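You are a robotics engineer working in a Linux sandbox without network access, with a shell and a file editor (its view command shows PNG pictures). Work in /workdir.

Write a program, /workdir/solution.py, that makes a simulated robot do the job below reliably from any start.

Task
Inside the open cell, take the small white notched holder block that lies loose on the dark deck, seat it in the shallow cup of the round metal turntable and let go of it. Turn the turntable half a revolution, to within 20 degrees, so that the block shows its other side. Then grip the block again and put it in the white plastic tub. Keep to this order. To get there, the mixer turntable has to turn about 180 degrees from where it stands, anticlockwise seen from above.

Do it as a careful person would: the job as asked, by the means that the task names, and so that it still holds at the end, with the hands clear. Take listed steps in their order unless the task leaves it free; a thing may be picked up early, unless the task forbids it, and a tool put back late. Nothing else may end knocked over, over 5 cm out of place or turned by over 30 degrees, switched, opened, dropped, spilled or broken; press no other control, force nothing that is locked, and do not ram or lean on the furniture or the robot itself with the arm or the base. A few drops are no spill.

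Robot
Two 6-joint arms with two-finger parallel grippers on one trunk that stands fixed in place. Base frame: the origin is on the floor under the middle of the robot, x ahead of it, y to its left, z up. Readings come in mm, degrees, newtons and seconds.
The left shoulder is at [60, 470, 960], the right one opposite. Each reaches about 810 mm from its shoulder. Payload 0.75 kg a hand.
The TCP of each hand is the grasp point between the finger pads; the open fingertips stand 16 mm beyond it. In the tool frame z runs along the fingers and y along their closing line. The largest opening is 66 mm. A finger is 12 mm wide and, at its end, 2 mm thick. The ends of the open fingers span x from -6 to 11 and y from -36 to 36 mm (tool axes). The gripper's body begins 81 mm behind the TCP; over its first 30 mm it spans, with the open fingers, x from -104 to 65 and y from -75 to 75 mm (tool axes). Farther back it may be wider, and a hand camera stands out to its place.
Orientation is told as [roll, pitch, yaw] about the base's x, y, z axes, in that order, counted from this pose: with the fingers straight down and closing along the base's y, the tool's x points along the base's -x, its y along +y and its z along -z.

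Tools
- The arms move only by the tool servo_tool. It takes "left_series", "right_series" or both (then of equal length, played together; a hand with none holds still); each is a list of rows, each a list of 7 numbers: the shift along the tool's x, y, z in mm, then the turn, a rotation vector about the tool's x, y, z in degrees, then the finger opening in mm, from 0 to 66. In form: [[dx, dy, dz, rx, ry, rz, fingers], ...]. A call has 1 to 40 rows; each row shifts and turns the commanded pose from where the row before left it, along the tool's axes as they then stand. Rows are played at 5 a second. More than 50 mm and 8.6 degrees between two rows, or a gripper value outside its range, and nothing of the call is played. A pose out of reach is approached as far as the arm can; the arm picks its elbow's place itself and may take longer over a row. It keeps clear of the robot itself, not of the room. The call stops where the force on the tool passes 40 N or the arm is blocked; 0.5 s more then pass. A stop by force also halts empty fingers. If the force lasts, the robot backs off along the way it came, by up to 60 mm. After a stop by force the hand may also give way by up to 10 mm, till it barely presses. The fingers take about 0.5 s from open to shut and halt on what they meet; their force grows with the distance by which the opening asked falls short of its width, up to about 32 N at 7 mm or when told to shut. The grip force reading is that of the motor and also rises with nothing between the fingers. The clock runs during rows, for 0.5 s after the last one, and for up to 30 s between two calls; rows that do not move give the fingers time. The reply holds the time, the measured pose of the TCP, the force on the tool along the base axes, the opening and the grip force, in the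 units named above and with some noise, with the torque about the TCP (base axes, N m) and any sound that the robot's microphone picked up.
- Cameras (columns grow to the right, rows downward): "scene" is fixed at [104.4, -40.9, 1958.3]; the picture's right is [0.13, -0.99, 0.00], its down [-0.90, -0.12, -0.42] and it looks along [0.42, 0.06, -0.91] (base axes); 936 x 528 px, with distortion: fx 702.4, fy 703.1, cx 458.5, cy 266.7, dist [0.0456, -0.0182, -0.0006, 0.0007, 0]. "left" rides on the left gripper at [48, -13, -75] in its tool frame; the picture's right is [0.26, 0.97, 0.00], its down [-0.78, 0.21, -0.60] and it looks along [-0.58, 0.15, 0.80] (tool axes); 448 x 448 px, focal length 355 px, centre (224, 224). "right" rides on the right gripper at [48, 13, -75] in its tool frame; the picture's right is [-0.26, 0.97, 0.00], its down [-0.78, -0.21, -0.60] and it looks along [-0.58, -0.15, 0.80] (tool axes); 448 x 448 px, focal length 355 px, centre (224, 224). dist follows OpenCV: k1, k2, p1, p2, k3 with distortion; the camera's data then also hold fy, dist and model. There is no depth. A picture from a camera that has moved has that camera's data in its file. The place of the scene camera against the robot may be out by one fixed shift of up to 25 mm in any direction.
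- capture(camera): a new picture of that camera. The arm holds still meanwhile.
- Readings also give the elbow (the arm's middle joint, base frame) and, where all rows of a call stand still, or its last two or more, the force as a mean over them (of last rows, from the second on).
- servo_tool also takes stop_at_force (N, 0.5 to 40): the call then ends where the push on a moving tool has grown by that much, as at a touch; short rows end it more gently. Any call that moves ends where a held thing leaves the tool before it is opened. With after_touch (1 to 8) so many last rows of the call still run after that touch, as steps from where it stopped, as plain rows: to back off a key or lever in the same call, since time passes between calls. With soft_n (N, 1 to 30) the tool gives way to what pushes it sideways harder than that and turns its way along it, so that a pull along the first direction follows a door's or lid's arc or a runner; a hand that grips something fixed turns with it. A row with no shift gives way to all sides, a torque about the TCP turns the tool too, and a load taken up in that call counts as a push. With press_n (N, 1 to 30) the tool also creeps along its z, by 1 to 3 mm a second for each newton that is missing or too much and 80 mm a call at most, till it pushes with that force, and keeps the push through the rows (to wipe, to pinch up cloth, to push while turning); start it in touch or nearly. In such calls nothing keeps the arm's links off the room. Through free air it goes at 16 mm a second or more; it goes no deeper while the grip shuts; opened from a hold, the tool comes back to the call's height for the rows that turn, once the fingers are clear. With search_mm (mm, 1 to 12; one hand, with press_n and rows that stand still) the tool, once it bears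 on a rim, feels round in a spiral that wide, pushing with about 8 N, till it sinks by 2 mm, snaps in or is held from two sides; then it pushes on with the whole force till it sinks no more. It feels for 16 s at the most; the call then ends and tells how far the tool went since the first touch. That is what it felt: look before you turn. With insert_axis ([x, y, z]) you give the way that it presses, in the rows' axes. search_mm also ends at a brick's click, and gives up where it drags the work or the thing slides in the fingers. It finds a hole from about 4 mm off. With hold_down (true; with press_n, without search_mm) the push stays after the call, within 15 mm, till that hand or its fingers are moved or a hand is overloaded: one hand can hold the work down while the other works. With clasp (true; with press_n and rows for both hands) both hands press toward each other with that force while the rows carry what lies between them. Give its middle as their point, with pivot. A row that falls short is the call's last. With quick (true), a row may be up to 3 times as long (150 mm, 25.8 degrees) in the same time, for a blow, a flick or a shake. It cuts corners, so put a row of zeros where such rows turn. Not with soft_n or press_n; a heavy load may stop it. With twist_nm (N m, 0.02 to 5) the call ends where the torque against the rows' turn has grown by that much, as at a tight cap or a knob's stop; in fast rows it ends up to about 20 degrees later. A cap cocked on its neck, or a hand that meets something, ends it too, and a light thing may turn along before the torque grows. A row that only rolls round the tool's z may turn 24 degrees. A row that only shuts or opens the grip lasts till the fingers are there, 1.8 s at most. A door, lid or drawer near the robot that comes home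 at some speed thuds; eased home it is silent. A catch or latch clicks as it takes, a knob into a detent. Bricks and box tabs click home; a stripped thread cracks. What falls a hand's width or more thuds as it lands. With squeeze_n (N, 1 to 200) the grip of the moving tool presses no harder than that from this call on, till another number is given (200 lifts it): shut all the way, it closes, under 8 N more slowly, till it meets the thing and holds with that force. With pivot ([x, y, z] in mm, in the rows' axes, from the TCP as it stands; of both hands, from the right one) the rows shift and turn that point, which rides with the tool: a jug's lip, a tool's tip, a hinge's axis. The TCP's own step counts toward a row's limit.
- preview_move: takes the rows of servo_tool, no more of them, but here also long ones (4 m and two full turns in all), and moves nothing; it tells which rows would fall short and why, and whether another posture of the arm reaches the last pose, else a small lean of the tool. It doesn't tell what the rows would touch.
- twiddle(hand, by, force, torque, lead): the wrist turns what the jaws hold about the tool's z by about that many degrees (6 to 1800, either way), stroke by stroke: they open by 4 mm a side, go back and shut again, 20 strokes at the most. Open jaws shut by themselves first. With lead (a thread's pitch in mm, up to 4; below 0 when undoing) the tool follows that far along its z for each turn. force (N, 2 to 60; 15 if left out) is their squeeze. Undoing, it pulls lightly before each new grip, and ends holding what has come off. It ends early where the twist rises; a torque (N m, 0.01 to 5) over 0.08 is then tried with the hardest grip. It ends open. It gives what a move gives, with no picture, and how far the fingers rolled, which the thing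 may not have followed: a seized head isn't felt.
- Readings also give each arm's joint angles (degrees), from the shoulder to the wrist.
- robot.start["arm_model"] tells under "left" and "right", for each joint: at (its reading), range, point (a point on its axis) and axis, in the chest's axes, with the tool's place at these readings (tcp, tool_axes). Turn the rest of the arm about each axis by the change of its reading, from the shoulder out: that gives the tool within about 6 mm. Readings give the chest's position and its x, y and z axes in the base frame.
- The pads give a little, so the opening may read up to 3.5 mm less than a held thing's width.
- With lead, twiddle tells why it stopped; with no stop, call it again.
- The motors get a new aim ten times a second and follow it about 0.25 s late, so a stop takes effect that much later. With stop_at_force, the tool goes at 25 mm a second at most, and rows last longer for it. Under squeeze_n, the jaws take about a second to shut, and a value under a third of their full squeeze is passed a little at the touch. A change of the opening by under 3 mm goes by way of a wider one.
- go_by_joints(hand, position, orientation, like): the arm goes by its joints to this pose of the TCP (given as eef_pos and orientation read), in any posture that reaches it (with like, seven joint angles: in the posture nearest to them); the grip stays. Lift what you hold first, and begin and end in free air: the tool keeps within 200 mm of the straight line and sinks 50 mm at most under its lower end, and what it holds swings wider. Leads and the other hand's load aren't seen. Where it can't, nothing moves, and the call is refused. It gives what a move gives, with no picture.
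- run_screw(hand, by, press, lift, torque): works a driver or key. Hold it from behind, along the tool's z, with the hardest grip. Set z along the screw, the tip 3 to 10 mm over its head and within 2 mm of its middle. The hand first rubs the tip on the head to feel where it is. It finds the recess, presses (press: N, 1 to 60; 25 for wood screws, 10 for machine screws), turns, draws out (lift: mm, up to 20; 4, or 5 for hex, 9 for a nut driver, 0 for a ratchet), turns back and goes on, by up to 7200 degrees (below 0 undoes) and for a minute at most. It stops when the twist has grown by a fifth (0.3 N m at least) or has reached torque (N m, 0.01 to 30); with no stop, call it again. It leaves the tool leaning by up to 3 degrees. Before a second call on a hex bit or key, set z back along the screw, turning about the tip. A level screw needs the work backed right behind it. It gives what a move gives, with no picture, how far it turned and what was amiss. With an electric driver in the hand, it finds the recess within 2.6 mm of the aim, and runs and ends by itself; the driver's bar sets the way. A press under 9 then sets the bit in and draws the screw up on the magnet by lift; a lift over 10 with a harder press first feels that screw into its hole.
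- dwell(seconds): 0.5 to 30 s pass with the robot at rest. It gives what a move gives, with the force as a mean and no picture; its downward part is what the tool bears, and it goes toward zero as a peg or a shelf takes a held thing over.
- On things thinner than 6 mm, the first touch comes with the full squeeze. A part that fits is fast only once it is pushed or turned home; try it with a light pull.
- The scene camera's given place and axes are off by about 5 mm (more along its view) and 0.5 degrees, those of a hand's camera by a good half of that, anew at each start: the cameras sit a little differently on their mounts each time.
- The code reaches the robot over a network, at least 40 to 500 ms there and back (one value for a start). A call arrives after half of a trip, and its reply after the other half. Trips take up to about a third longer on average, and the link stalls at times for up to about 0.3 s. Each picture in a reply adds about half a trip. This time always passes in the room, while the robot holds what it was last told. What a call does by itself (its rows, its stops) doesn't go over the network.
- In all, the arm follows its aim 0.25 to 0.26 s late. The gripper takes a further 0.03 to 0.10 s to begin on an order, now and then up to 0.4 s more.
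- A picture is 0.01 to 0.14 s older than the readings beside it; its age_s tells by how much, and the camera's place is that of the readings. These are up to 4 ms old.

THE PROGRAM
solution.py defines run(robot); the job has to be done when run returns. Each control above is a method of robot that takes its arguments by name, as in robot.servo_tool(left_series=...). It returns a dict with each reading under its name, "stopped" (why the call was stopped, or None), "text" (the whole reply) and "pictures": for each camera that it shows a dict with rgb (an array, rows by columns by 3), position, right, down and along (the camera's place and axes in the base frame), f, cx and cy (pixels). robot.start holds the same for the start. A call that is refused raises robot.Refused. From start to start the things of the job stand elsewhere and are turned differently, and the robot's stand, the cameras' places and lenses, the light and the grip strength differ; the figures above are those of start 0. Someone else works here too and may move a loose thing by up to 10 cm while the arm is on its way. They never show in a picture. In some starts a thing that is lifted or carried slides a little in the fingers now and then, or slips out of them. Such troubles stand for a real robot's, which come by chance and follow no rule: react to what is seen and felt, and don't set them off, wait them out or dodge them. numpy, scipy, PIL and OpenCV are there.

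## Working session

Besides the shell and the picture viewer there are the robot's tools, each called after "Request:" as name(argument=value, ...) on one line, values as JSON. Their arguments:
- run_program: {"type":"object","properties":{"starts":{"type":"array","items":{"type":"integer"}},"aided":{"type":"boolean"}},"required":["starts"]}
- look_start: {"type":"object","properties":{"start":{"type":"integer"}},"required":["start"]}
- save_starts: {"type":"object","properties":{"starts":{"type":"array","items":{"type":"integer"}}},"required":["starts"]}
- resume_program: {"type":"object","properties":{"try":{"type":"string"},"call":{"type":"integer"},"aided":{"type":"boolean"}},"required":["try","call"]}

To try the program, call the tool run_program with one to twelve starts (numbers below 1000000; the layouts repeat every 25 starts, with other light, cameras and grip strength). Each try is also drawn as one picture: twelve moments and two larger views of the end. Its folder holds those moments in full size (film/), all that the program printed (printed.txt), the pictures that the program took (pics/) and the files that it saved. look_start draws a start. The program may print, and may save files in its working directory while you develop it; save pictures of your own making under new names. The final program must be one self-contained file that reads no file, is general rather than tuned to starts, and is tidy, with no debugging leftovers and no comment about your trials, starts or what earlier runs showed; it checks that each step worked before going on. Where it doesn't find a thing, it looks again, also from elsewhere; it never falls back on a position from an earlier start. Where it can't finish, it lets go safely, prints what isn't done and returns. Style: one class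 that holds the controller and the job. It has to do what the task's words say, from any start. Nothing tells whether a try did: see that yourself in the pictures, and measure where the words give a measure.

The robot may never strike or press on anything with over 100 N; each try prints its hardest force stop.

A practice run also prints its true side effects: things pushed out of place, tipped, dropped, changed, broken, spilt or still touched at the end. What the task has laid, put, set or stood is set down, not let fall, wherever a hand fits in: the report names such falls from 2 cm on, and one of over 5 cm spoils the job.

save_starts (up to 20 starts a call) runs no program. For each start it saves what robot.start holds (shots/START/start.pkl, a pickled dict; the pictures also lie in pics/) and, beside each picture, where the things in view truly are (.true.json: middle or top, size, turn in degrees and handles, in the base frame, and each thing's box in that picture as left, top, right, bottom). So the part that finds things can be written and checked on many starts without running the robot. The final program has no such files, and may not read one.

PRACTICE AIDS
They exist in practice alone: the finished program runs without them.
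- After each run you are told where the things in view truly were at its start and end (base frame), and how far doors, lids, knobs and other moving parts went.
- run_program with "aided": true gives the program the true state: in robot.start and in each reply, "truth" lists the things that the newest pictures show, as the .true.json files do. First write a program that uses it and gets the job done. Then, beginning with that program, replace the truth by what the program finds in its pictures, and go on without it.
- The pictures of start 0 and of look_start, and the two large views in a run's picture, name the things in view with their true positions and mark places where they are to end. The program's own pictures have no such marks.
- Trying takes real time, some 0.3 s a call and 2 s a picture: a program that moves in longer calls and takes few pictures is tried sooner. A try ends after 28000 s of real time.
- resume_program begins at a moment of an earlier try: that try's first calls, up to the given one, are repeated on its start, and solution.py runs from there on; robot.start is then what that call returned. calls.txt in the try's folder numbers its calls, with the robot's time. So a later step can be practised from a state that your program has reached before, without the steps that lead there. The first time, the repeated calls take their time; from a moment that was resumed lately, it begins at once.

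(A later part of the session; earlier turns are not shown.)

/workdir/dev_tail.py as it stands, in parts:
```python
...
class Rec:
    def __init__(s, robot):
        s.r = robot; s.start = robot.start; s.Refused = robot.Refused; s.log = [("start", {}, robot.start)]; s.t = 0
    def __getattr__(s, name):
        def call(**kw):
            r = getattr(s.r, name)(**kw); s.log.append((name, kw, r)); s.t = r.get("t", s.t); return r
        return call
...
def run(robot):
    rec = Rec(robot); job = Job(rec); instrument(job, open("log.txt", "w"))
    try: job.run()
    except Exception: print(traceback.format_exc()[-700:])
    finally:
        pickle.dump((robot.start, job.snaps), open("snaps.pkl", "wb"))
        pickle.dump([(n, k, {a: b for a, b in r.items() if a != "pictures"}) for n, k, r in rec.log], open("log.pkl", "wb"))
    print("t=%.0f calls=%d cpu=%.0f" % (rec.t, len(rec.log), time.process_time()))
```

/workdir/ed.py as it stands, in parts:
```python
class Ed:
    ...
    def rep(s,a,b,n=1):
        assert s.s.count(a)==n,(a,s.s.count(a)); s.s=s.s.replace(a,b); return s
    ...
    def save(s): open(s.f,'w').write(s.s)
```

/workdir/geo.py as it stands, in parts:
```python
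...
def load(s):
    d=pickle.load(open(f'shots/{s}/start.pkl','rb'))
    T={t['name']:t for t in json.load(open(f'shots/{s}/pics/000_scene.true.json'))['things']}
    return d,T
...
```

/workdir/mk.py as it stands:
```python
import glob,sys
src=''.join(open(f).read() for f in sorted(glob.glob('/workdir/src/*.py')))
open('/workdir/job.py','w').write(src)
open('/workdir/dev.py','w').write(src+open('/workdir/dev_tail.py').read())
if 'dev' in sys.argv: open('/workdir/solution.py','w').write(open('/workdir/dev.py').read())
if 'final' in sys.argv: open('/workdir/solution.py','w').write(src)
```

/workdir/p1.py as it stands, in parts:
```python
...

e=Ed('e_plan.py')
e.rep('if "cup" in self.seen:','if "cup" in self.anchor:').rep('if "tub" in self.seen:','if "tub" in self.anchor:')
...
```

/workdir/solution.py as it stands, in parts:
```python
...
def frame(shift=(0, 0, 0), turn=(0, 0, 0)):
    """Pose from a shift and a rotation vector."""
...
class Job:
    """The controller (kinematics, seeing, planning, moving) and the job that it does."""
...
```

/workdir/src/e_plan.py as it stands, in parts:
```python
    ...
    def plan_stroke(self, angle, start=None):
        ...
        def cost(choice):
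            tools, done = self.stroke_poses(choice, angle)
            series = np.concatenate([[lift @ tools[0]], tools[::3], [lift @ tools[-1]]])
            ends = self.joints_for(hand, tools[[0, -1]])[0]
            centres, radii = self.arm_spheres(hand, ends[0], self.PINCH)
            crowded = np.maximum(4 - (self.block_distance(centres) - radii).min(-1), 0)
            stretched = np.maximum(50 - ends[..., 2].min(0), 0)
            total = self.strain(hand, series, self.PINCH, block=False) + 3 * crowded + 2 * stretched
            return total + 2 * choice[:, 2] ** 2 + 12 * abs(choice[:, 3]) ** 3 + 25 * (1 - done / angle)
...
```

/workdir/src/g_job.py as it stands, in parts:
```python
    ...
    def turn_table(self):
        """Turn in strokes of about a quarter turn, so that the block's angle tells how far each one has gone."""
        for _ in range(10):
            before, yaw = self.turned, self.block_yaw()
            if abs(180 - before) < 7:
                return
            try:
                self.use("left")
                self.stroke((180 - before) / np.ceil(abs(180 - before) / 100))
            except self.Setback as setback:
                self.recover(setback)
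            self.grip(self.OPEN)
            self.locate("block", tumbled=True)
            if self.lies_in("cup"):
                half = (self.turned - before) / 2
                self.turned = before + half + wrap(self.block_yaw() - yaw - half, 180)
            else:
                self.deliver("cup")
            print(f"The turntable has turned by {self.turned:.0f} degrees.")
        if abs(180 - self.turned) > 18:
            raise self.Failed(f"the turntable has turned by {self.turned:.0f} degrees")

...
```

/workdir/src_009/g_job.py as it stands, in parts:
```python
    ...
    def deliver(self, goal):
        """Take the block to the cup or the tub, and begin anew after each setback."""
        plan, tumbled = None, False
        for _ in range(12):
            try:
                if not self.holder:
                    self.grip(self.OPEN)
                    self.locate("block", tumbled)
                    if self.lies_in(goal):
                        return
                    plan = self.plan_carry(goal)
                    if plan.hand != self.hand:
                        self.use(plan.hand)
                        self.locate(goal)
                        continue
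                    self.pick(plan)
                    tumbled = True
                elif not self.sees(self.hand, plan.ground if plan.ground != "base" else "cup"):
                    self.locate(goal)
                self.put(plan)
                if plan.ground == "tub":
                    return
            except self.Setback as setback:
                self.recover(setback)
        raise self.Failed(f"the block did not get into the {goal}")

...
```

```bash
cd /workdir && python3 - <<'E'
from ed import Ed
Ed('e_plan.py').rep("np.maximum(50 - ends","np.maximum(48 - ends").save()
Ed('g_job.py').rep("""        for _ in range(10):
            before, yaw""","""        for _ in range(12):
            before, yaw""").save()
s=open('dev_tail.py').read()
s=s.replace("""        s.r = robot; s.start = robot.start;""","""        start = robot.start
        if len(start.get("pictures") or ()) < 3:
            start = dict(robot.dwell(seconds=0.5)); start["pictures"] = {c: robot.capture(camera=c)["pictures"][c] for c in ("left", "right", "scene")}
        s.r = robot; s.start = start;""").replace('[("start", {}, robot.start)]','[("start", {}, start)]').replace("pickle.dump((robot.start, job.snaps)","pickle.dump((rec.start, job.snaps)")
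open('dev_tail.py','w').write(s)
E
python3 mk.py dev
```

```text
(no output)
```

Request:
resume_program(try="018_start121", call=22)

```text
start 121: the program ran to its end; ended at 305 s after 84 calls; force stops 0; side effects: none; picture: runs/022_start121/film.png
truly, at the start (base frame, mm): large syringe holder middle [435.0, 209.0, 916.0], turned 175.0 degrees; mixer cup top [542.0, 184.0, 936.0], turned -90.0 degrees; mixer turntable middle [543.0, 184.0, 934.0], turned to -0.0 degrees (shut 0.0, open 360.0); plastic tub middle [504.0, 41.0, 944.0], turned -180.0 degrees; folded wipe middle [462.0, -659.0, 1087.0], its own corners [[424.0, -609.0, 1085.0], [422.0, -611.0, 1086.0], [422.0, -613.0, 1086.0], [425.0, -611.0, 1087.0]], 27% lying open; loading door middle [314.0, -836.0, 1422.0], turned to 0.0 degrees (shut 0.0, open 100.0)
truly, at the end (base frame, mm): large syringe holder middle [507.0, 39.0, 920.0], turned -93.0 degrees; mixer cup top [542.0, 184.0, 936.0], turned 92.0 degrees; mixer turntable middle [543.0, 184.0, 934.0], turned to 182.5 degrees (shut 0.0, open 360.0); plastic tub middle [504.0, 41.0, 944.0], turned -180.0 degrees; folded wipe middle [462.0, -659.0, 1087.0], its own corners [[424.0, -609.0, 1085.0], [422.0, -611.0, 1086.0], [422.0, -613.0, 1086.0], [425.0, -611.0, 1087.0]], 27% lying open; loading door middle [314.0, -836.0, 1422.0], turned to 0.0 degrees (shut 0.0, open 100.0)
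truly, parts that move: mixer turntable turns from 0 (shut) to 360 (open) degrees: -0 at the start, -0 to 182.5 on the way, 182.5 at the end; loading door turns from 0 (shut) to 100 (open) degrees: 0 at the start, 0 to 0 on the way, 0 at the end
Done: find the turntable and the tub.
Done: seat the block in the cup.
The turntable has turned by 92 degrees.
The turntable has turned by 182 degrees.
Done: turn the turntable by half a revolution.
Done: put the block in the tub.
t=305 calls=81 cpu=79
```

Request:
resume_program(try="018_start123", call=162)

```text
start 123: the program ran to its end; ended at 887 s after 177 calls; force stops 22, the hardest at 40 N; side effects: none; picture: runs/023_start123/film.png
truly, at the start (base frame, mm): large syringe holder middle [512.0, 304.0, 916.0], turned -172.0 degrees; mixer cup top [692.0, 84.0, 936.0], turned -90.0 degrees; mixer turntable middle [693.0, 84.0, 934.0], turned to -0.0 degrees (shut 0.0, open 360.0); plastic tub middle [721.0, -153.0, 944.0], turned -143.0 degrees; loading door lock middle [479.0, -453.0, 1294.0], turned to 90.0 degrees (shut 0.0, open 90.0); loading door handle middle [447.0, -452.0, 1370.0], turned to 0.0 degrees (shut 0.0, open 90.0)
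truly, at the end (base frame, mm): large syringe holder middle [702.0, -183.0, 933.0], turned -143.0 degrees; mixer cup top [692.0, 84.0, 936.0], turned -94.0 degrees; mixer turntable middle [693.0, 84.0, 934.0], turned to 356.2 degrees (shut 0.0, open 360.0); plastic tub middle [722.0, -153.0, 944.0], turned -142.0 degrees; loading door lock middle [479.0, -453.0, 1294.0], turned to 90.0 degrees (shut 0.0, open 90.0); loading door handle middle [447.0, -452.0, 1370.0], turned to 0.0 degrees (shut 0.0, open 90.0)
truly, parts that move: mixer turntable turns from 0 (shut) to 360 (open) degrees: -0 at the start, -3.5 to 356.2 on the way, 356.2 at the end; loading door lock turns from 0 (shut) to 90 (open) degrees: 90 at the start, 90 to 90 on the way, 90 at the end; loading door handle turns from 0 (shut) to 90 (open) degrees: 0 at the start, 0 to 0 on the way, 0 at the end
Done: find the turntable and the tub.
Done: seat the block in the cup.
The turntable has turned by 46 degrees.
The turntable has turned by 99 degrees.
Trying again: the arm was stopped: stopped in row 4 (left hand): the force on the tool passed its limit at 40 N (the readings are from after the stop); the commanded pose is now the measured one.
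The turntable has turned by 108 degrees.
The turntable has turned by 158 degrees.
The turntable has turned by 178 degrees.
Done: turn the turntable by half a revolution.
Done: put the block in the tub.
t=887 calls=174 cpu=100
```

```bash
cd /workdir && awk '/STROKE/{p=1} /DELIVER tub/{p=0} p' runs/023_start123/log.txt | grep -v "look\|LOCATE" | grep -A12 "grip 0" | grep "grip\|STOP\|drive left 6\|drive l 6\|RECOVER" | cut -c1-170; grep "plan_stroke" runs/023_start123/log.txt | cut -c1-90 | awk 'NR%3==0'; python3 - <<'E'
import pickle,numpy as np
L=pickle.load(open('/workdir/runs/023_start123/log.pkl','rb'))
on=False
for i,(n,k,r) in enumerate(L):
    if n=='servo_tool' and 'left_series' in k and k['left_series'][0][6]==0 and r['left_grip_width']<12:
        print(i,len(k['left_series']),(r['stopped'] or '')[:18],np.round(r['left_wrist_force']),np.round(r['left_ft_torque'],1),r['left_grip_width'],np.round(r['left_joint angles']))
E
```

```text
  540 #47   grip 0 6.1 33.1
  548 #48   drive l 6 q [ 38.  50.  50. -18.  25.  13.] dq [-0.2 -0.2  0.3  0.5 -0.1 -0.6] d [0.5 1.9 0.5] at [648.  42. 942.] F [-2.  3. -0.] w 5.8
  550 #49   grip 20 19.8 0.1
  554 #51   grip 66 65.9 0.1
  563 #54   grip 20 20.2 0.1
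  579 #61   grip 0 6.1 33.0
  588 #63   drive l 6 q [ 39.  52.  48. -29.  25.  29.] dq [-0.1  0.2 -0.4  0.1  0.1  0.1] d [1.2 0.1 0.1] at [655.  35. 943.] F [ 18. -18.   2.] w 5.8
  591 #64   grip 20 19.8 0.0
  596 #66   grip 66 65.9 0.0
  605 #69   grip 20 20.5 0.0
  623 #80   grip 0 6.1 33.0
  625 #81   STOP stopped in row 9 (left hand): the force on the tool passed its limit at 40 N (the readings are from after the stop); the commanded pose is now the measur
  627 #82   STOP stopped in row 5 (left hand): the force on the tool passed its limit at 40 N (the readings are from after the stop); the commanded pose is now the measur
  628 #83   STOP stopped in row 5 (left hand): the force on the tool passed its limit at 40 N (the readings are from after the stop); the commanded pose is now the measur
  630 #84   STOP stopped in row 6 (left hand): the force on the tool passed its limit at 40 N (the readings are from after the stop); the commanded pose is now the measur
  632 #85   STOP stopped in row 6 (left hand): the force on the tool passed its limit at 40 N (the readings are from after the stop); the commanded pose is now the measur
  633 #86   STOP stopped in row 3 (left hand): the force on the tool passed its limit at 40 N (the readings are from after the stop); the commanded pose is now the measur
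  634 #87   STOP stopped in row 4 (left hand): the force on the tool passed its limit at 40 N (the readings are from after the stop); the commanded pose is now the measur
  636 #88   grip 20 19.8 0.1
  636 #88 RECOVER the arm was stopped: stopped in row 4 (left hand): the force on the tool passed its limit at 40 N (the readings are from after the stop); the commanded 
  640 #90   grip 66 65.9 0.1
  664 #100   grip 0 6.2 33.1
  673 #101   drive l 6 q [ 39.  51.  48. -24.  25.  20.] dq [-0.1 -0.  -0.3 -0.6  0.  -0.7] d [1.9 1.2 2.7] at [652.  38. 945.] F [10. -8. -1.] w 5.8
  675 #102   grip 20 19.5 0.1
  680 #104   grip 66 65.8 0.1
  689 #107   grip 20 19.7 0.1
  708 #115   grip 0 5.6 33.5
  712 #116   drive l 6 q [  36.   49.   51.  -47.   45. -111.] dq [-0.1 -0.1 -0.1  0.6 -0.2  0. ] d [ 0.3 -0.7  1. ] at [673. 150. 940.] F [-17.  14.  -2.] w 5.4
  714 #117   grip 20 20.5 0.0
  720 #119   grip 66 65.6 0.1
  531 #40   plan_stroke 90.0 cost 21.3 [ 17  60  79  48 -84] 0s
  571 #56   plan_stroke 66.79160170589262 cost 15.2 [ 19   7  84  25 -46] 0s
  611 #71   plan_stroke 80.71541777365312 cost 19.7 [-53 -72 -81  49 -67] 0s
  657 #95   plan_stroke 72.36338934078849 cost 17.3 [ 18  20  82  36 -60] 0s
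  701 #110   plan_stroke 21.76607826162612 cost 6.5 [-52   9 -74   3   5] 0s
47 3  [-21.   9.  -1.] [-0.3 -0.1 -0.1] 6.1 [ 25.  49.   0.  48.  42.  51. -81.]
48 36  [-2.  3. -0.] [ 0.1  0.2 -0.2] 5.8 [ 38.  50.   0.  50. -18.  27.  12.]
61 3  [10. -4. -1.] [-0.1  0.  -0.1] 6.1 [ 24.  50.   0.  48.  47.  51. -84.]
62 40  [-21.  21.   1.] [-0.3 -0.2 -0.1] 5.8 [ 39.  52.   0.  48. -28.  26.  27.]
63 3  [ 18. -18.   2.] [0.2 0.5 0.3] 5.8 [ 39.  52.   0.  48. -28.  26.  28.]
80 3  [18. -9.  1.] [0.1 0.4 0.3] 6.1 [ 25.  50.   0.  48.  10.  26. -15.]
81 39 stopped in row 9 ( [-22.  11.  -0.] [-0.2 -0.5  0.4] 6.1 [26. 48.  0. 52. -0. 23. -1.]
82 34 stopped in row 5 ( [12. -7.  1.] [0.4 0.2 0.4] 5.8 [27. 48.  0. 52. -4. 23.  3.]
83 33 stopped in row 5 ( [-5.  2.  0.] [ 0.1 -0.1  0.2] 5.8 [27. 48.  0. 53. -7. 22.  7.]
84 32 stopped in row 6 ( [-14.   6.   0.] [0.4 0.1 0.4] 5.8 [ 27.  47.   0.  54. -11.  22.  12.]
85 30 stopped in row 6 ( [-18.   9.   0.] [ 0.3 -0.1  0.4] 5.8 [ 28.  47.   0.  54. -15.  23.  17.]
86 29 stopped in row 3 ( [13. -8.  2.] [0.4 0.2 0.4] 5.8 [ 28.  47.   0.  55. -15.  22.  17.]
87 29 stopped in row 4 ( [-6.  3. -0.] [0.4 0.  0.4] 5.8 [ 28.  47.   0.  55. -16.  22.  18.]
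100 3  [-5.  1.  1.] [-0.1  0.2 -0.6] 6.2 [ 25.  50.   0.  48.  45.  50. -83.]
101 39  [10. -8. -1.] [ 0.4  0.1 -0.3] 5.8 [ 39.  51.   0.  48. -24.  26.  19.]
115 3  [ 4. -2.  0.] [-0.2 -0.3  0.2] 5.6 [  30.   47.    0.   54.  -28.   31. -146.]
116 17  [-17.  14.  -2.] [-0.  -0.3  0.1] 5.4 [  36.   49.    0.   51.  -46.   46. -112.]
```

```bash
cd /workdir && cat > pre_tail_slide.py <<'E'

_travel = Job.travel
def _t(self, joints):
    _travel(self, joints)
    if self.holder and not hasattr(self, "faked"):
        self.faked = True
        self.anchor["block"] = self.holder, frame((2, 0, -14)) @ self.anchor["block"][1]
Job.travel = _t
E
python3 mk.py dev && cat pre_tail_slide.py >> solution.py
```

```text
(no output)
```

Request:
run_program(starts=[69,71,73])

```text
start 69: the program ran to its end; ended at 335 s after 107 calls; force stops 0; side effects: none; picture: runs/024_start69/film.png
truly, at the start (base frame, mm): large syringe holder middle [436.0, 283.0, 916.0], turned -72.0 degrees; mixer cup top [592.0, 184.0, 936.0], turned -90.0 degrees; mixer turntable middle [593.0, 184.0, 934.0], turned to -0.0 degrees (shut 0.0, open 360.0); plastic tub middle [559.0, 15.0, 944.0], turned 98.0 degrees; folded wipe middle [512.0, -659.0, 1087.0], its own corners [[474.0, -609.0, 1085.0], [472.0, -611.0, 1086.0], [472.0, -613.0, 1086.0], [475.0, -611.0, 1087.0]], 27% lying open; loading door lock middle [379.0, -353.0, 1294.0], turned to 90.0 degrees (shut 0.0, open 90.0); loading door middle [364.0, -836.0, 1422.0], turned to 0.0 degrees (shut 0.0, open 100.0); loading door handle middle [347.0, -352.0, 1370.0], turned to 0.0 degrees (shut 0.0, open 90.0)
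truly, at the end (base frame, mm): large syringe holder middle [562.0, 43.0, 933.0], turned -62.0 degrees; mixer cup top [592.0, 184.0, 936.0], turned 85.0 degrees; mixer turntable middle [593.0, 184.0, 934.0], turned to 175.0 degrees (shut 0.0, open 360.0); plastic tub middle [559.0, 15.0, 944.0], turned 98.0 degrees; folded wipe middle [512.0, -659.0, 1087.0], its own corners [[474.0, -609.0, 1085.0], [472.0, -611.0, 1086.0], [472.0, -613.0, 1086.0], [475.0, -611.0, 1087.0]], 27% lying open; loading door lock middle [379.0, -353.0, 1294.0], turned to 90.0 degrees (shut 0.0, open 90.0); loading door middle [364.0, -836.0, 1422.0], turned to 0.0 degrees (shut 0.0, open 100.0); loading door handle middle [347.0, -352.0, 1370.0], turned to 0.0 degrees (shut 0.0, open 90.0)
truly, parts that move: mixer turntable turns from 0 (shut) to 360 (open) degrees: -0 at the start, -0.1 to 175 on the way, 175 at the end; loading door lock turns from 0 (shut) to 90 (open) degrees: 90 at the start, 90 to 90 on the way, 90 at the end; loading door turns from 0 (shut) to 100 (open) degrees: 0 at the start, 0 to 0 on the way, 0 at the end; loading door handle turns from 0 (shut) to 90 (open) degrees: 0 at the start, 0 to 0 on the way, 0 at the end
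Done: find the turntable and the tub.
Trying again: the block has shifted in the fingers.
Done: seat the block in the cup.
The turntable has turned by 87 degrees.
The turntable has turned by 175 degrees.
Done: turn the turntable by half a revolution.
Done: put the block in the tub.
t=335 calls=108 cpu=91

start 71: the program ran to its end; ended at 396 s after 123 calls; force stops 0; side effects: none; picture: runs/024_start71/film.png
truly, at the start (base frame, mm): large syringe holder middle [435.0, 209.0, 916.0], turned 175.0 degrees; mixer cup top [542.0, 184.0, 936.0], turned -90.0 degrees; mixer turntable middle [543.0, 184.0, 934.0], turned to -0.0 degrees (shut 0.0, open 360.0); plastic tub middle [504.0, 41.0, 944.0], turned -180.0 degrees; folded wipe middle [462.0, -659.0, 1087.0], its own corners [[424.0, -609.0, 1085.0], [422.0, -611.0, 1086.0], [422.0, -613.0, 1086.0], [425.0, -611.0, 1087.0]], 27% lying open; loading door middle [314.0, -836.0, 1422.0], turned to 0.0 degrees (shut 0.0, open 100.0)
truly, at the end (base frame, mm): large syringe holder middle [525.0, 35.0, 920.0], turned -122.0 degrees; mixer cup top [542.0, 184.0, 936.0], turned 96.0 degrees; mixer turntable middle [543.0, 184.0, 934.0], turned to 186.1 degrees (shut 0.0, open 360.0); plastic tub middle [505.0, 41.0, 944.0], turned -179.0 degrees; folded wipe middle [462.0, -659.0, 1087.0], its own corners [[424.0, -609.0, 1085.0], [422.0, -611.0, 1086.0], [422.0, -613.0, 1086.0], [425.0, -611.0, 1087.0]], 27% lying open; loading door middle [314.0, -836.0, 1422.0], turned to 0.0 degrees (shut 0.0, open 100.0); left hatch lock middle [48.0, 733.0, 1150.0], turned to 0.0 degrees (shut 0.0, open 90.0)
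truly, parts that move: mixer turntable turns from 0 (shut) to 360 (open) degrees: -0 at the start, -0 to 186.1 on the way, 186.1 at the end; loading door turns from 0 (shut) to 100 (open) degrees: 0 at the start, 0 to 0 on the way, 0 at the end; loading door handle turns from 0 (shut) to 90 (open) degrees: 0 at the start, 0 to 0 on the way, 0 at the end; loading door lock turns from 0 (shut) to 90 (open) degrees: 90 at the start, 90 to 90 on the way, 90 at the end; left hatch lock turns from 0 (shut) to 90 (open) degrees: 0 at the start, 0 to 0 on the way, 0 at the end
Done: find the turntable and the tub.
Trying again: the block has slipped out of the fingers.
Done: seat the block in the cup.
The turntable has turned by 92 degrees.
The turntable has turned by 183 degrees.
Done: turn the turntable by half a revolution.
Done: put the block in the tub.
t=396 calls=124 cpu=163

start 73: the program ran to its end; ended at 567 s after 171 calls; force stops 0; side effects: none; picture: runs/024_start73/film.png
truly, at the start (base frame, mm): large syringe holder middle [512.0, 304.0, 916.0], turned -172.0 degrees; mixer cup top [692.0, 84.0, 936.0], turned -90.0 degrees; mixer turntable middle [693.0, 84.0, 934.0], turned to -0.0 degrees (shut 0.0, open 360.0); plastic tub middle [721.0, -153.0, 944.0], turned -143.0 degrees
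truly, at the end (base frame, mm): large syringe holder middle [702.0, -180.0, 933.0], turned -146.0 degrees; mixer cup top [692.0, 84.0, 936.0], turned 87.0 degrees; mixer turntable middle [693.0, 84.0, 934.0], turned to 177.4 degrees (shut 0.0, open 360.0); plastic tub middle [721.0, -153.0, 944.0], turned -143.0 degrees; left hatch lock middle [198.0, 633.0, 1150.0], turned to 0.0 degrees (shut 0.0, open 90.0); glass hatch middle [-24.0, 681.0, 1079.0], turned to -0.0 degrees (shut 0.0, open 160.0)
truly, parts that move: mixer turntable turns from 0 (shut) to 360 (open) degrees: -0 at the start, -0.2 to 177.9 on the way, 177.4 at the end; loading door lock turns from 0 (shut) to 90 (open) degrees: 90 at the start, 90 to 90 on the way, 90 at the end; left hatch lock turns from 0 (shut) to 90 (open) degrees: 0 at the start, 0 to 0 on the way, 0 at the end; glass hatch turns from 0 (shut) to 160 (open) degrees: -0 at the start, -0 to -0 on the way, -0 at the end
Done: find the turntable and the tub.
Trying again: the block has shifted in the fingers.
Done: seat the block in the cup.
The turntable has turned by 50 degrees.
The turntable has turned by 108 degrees.
The turntable has turned by 159 degrees.
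The turntable has turned by 178 degrees.
Done: turn the turntable by half a revolution.
Trying again: the block is not where it was.
Done: put the block in the tub.
t=567 calls=172 cpu=143
```

```bash
cd /workdir && python3 mk.py dev && awk '/DELIVER cup/{p=1} /STROKE/{p=0} p' runs/024_start71/log.txt | grep -v "drive" | cut -c1-165 | awk 'NR>14' | head -60
```

```text
   53 #15   look left | block 0.96/0.5/0 | block@left [23.1 -0.1 10.8] yaw -0 tilt 180 missed []
   57 #16 PUT ('left', 'cup', 2)
   57 #17   look left | block 0.96/0.5/1 | block@left [23.2 -0.1 12.6] yaw -0 tilt 176 missed []
   57 #17   plan_put ('left', 'cup', array([0., 0., 1.]), '') cost 1.8 [-25  37 -60   0   0 -84  21] 0s
   70 #19   STOP stopped in row 15 (left hand): the held thing left the tool; the commanded pose is now the measured one
   70 #19 RECOVER the block has slipped out of the fingers
   71 #20   grip 45 44.7 0.1
   73 #21   grip 66 65.7 0.1
   73 #21 LOCATE block True
   76 #23   look left | cup 0.79/1.0/0 tub 0.94/0.3/0 |  missed ['block']
   76 #23   search block (True,) NONE 19s
   76 #24   look scene | cup 0.91/1.0/0 tub 0.97/1.0/0 |  missed []
   76 #24   search block (True,) block 0.99/1.0/1 block@base [407.7 263.7 916.4] yaw 94 tilt 92 30s
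  128 #26   look left | block 0.94/1.0/1 cup 1.00/0.2/0 | block@base [407.9 263.4 916.5] yaw 94 tilt 93 missed []
  128 #26   plan_transfer ('left', 'cup', array([0., 0., 1.]), '') cost 131.0 [  75   71  -68    0   44   97   -9 -100   11  -88  100  -87  -94] 3s
  128 #26   plan_transfer ('right', 'cup', array([0., 0., 1.]), '') cost 930.5 [ -42   68  100 -100 -100  -45   62  -92   37  100  100  100 -100] 3s
  128 #26   plan_transfer ('left', 'cup', array([0., 0., 1.]), 'lying') cost 3.7 [-85 -86  48   0  60 -19  60  89 -63   0   0 -89 -85] 1s
  128 #26   plan_transfer ('right', 'cup', array([0., 0., 1.]), 'lying') cost 348.8 [ -1 -81  56   3 -99  94  61  29  36  23  64 -90 -84] 1s
  128 #26   plan_transfer ('left', 'base', array([-1.,  0., -0.]), '') cost 4.1 [ 25  50 -35   3  56  56  12  97  82  -2   0 -92 -92] 11s
  128 #26 PICK ('left', 'base', 4)
  128 #26   grip 66 65.7 None
  128 #26   plan_transfer ('left', 'base', array([-1.,  0., -0.]), '') cost 4.1 [ 25  50 -35   3  56  56  12  97  82  -2   0 -92 -92] 1s
  151 #28   look left | block 0.94/0.8/4 | block@base [408.5 262.1 916.5] yaw 94 tilt 93 missed []
  151 #28   plan_transfer ('left', 'base', array([-1.,  0., -0.]), '') cost 4.0 [ 25  50 -35   3  56  56  12  97  82  -2   0 -92 -92] 1s
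  155 #30   look left | block 0.95/0.7/4 | block@base [408.6 262.1 916.6] yaw 94 tilt 92 missed []
  158 #32   look left | block 0.79/0.7/10 | block@base [408.9 261.6 916.6] yaw 94 tilt 92 missed []
  161 #34   look left | block 0.82/0.7/4 | block@base [409.  261.5 916.6] yaw 94 tilt 92 missed []
  162 #35   grip 0 30.9 33.2
  162 #36   look left | block 0.90/0.6/2 | block@left [24.4  0.5 18.4] yaw 180 tilt 90 missed []
  166 #37 PUT ('left', 'base', 4)
  166 #38   look left | block 0.93/0.6/10 | block@left [26.3 -0.1 15.4] yaw -179 tilt 89 missed []
  166 #38   plan_put ('left', 'base', array([-1.,  0., -0.]), '') cost 3.0 [ 12  97  82  -2   0 -92 -92] 0s
  180 #41   look left |  |  missed ['block']
  180 #41   plan_put ('left', 'base', array([-1.,  0., -0.]), '') cost 3.0 [ 12  97  82  -2   0 -92 -92] 0s
  183 #43   look left |  |  missed ['block']
  183 #43   plan_put ('left', 'base', array([-1.,  0., -0.]), '') cost 3.0 [ 12  97  82  -2   0 -92 -92] 0s
  186 #45   look left |  |  missed ['block']
  191 #47   grip 45 44.9 0.0
  195 #49   grip 66 65.9 0.1
  195 #49   grip 66 65.9 0.1
  195 #49 LOCATE block True
  202 #51   look left | block 0.98/1.0/17 cup 0.86/0.6/0 tub 0.75/0.2/0 | block@base [421.5 164.  928.3] yaw 146 tilt 99 missed []
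  202 #51   plan_transfer ('left', 'cup', array([0., 0., 1.]), '') cost 3.8 [ 48  71 -47   0  60   5  50  82  38   1  -1 -88 -79] 3s
  202 #51   plan_transfer ('left', 'cup', array([0., 0., 1.]), '') cost 40.4 [ -96  -81  -63   10    6  -54   87   81 -100  -71  -47  -60  -85] 1s
  202 #51   plan_transfer ('right', 'cup', array([0., 0., 1.]), '') cost 1027.0 [  29    4  -19 -100  -91   64   26   47  -51  -79  -97  -62  -74] 3s
  202 #51 PICK ('left', 'cup', 4)
  202 #51   grip 66 65.9 None
  202 #51   plan_transfer ('left', 'cup', array([0., 0., 1.]), '') cost 3.8 [ 48  71 -47   0  60   5  50  82  38   1  -1 -88 -79] 1s
  212 #53   look left | block 1.00/1.0/9 cup 1.00/0.1/1 | block@base [421.5 163.6 928.6] yaw 149 tilt 99 missed []
  212 #53   plan_transfer ('left', 'cup', array([0., 0., 1.]), '') cost 3.9 [ 48  71 -47   0  60   5  50  82  38   1  -1 -88 -79] 1s
  216 #55   look left | block 1.00/1.0/1 cup 0.93/0.1/0 | block@base [421.5 163.7 928.6] yaw 150 tilt 99 missed []
  219 #57   look left | block 0.96/1.0/2 | block@base [421.5 163.8 928.5] yaw 150 tilt 99 missed []
  221 #58   grip 0 33.9 33.3
  221 #59   look left | block 1.00/0.6/0 | block@left [-1.7  0.  29.5] yaw -1 tilt 111 missed []
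  225 #60 PUT ('left', 'cup', 4)
  225 #61   look left | block 1.00/0.6/0 cup 1.00/0.1/0 | block@left [-1.8  0.  29.4] yaw -1 tilt 111 missed []
  225 #61   plan_put ('left', 'cup', array([0., 0., 1.]), '') cost 2.9 [ 50  82  38   1  -1 -88 -79] 0s
  234 #63   look left | block 0.94/0.6/1 cup 0.84/0.2/5 tub 0.95/0.4/7 | block@left [-1.9  0.2 29.7] yaw -2 tilt 111 missed []
  234 #63   plan_put ('left', 'cup', array([0., 0., 1.]), '') cost 2.9 [ 50  82  38   1  -1 -88 -79] 0s
  238 #65   look left | block 0.81/0.6/0 cup 0.81/0.7/6 | block@left [-2.   0.3 29.7] yaw -2 tilt 111 missed []
```

```bash
cd /workdir && grep -c faked solution.py
```

```text
0
```

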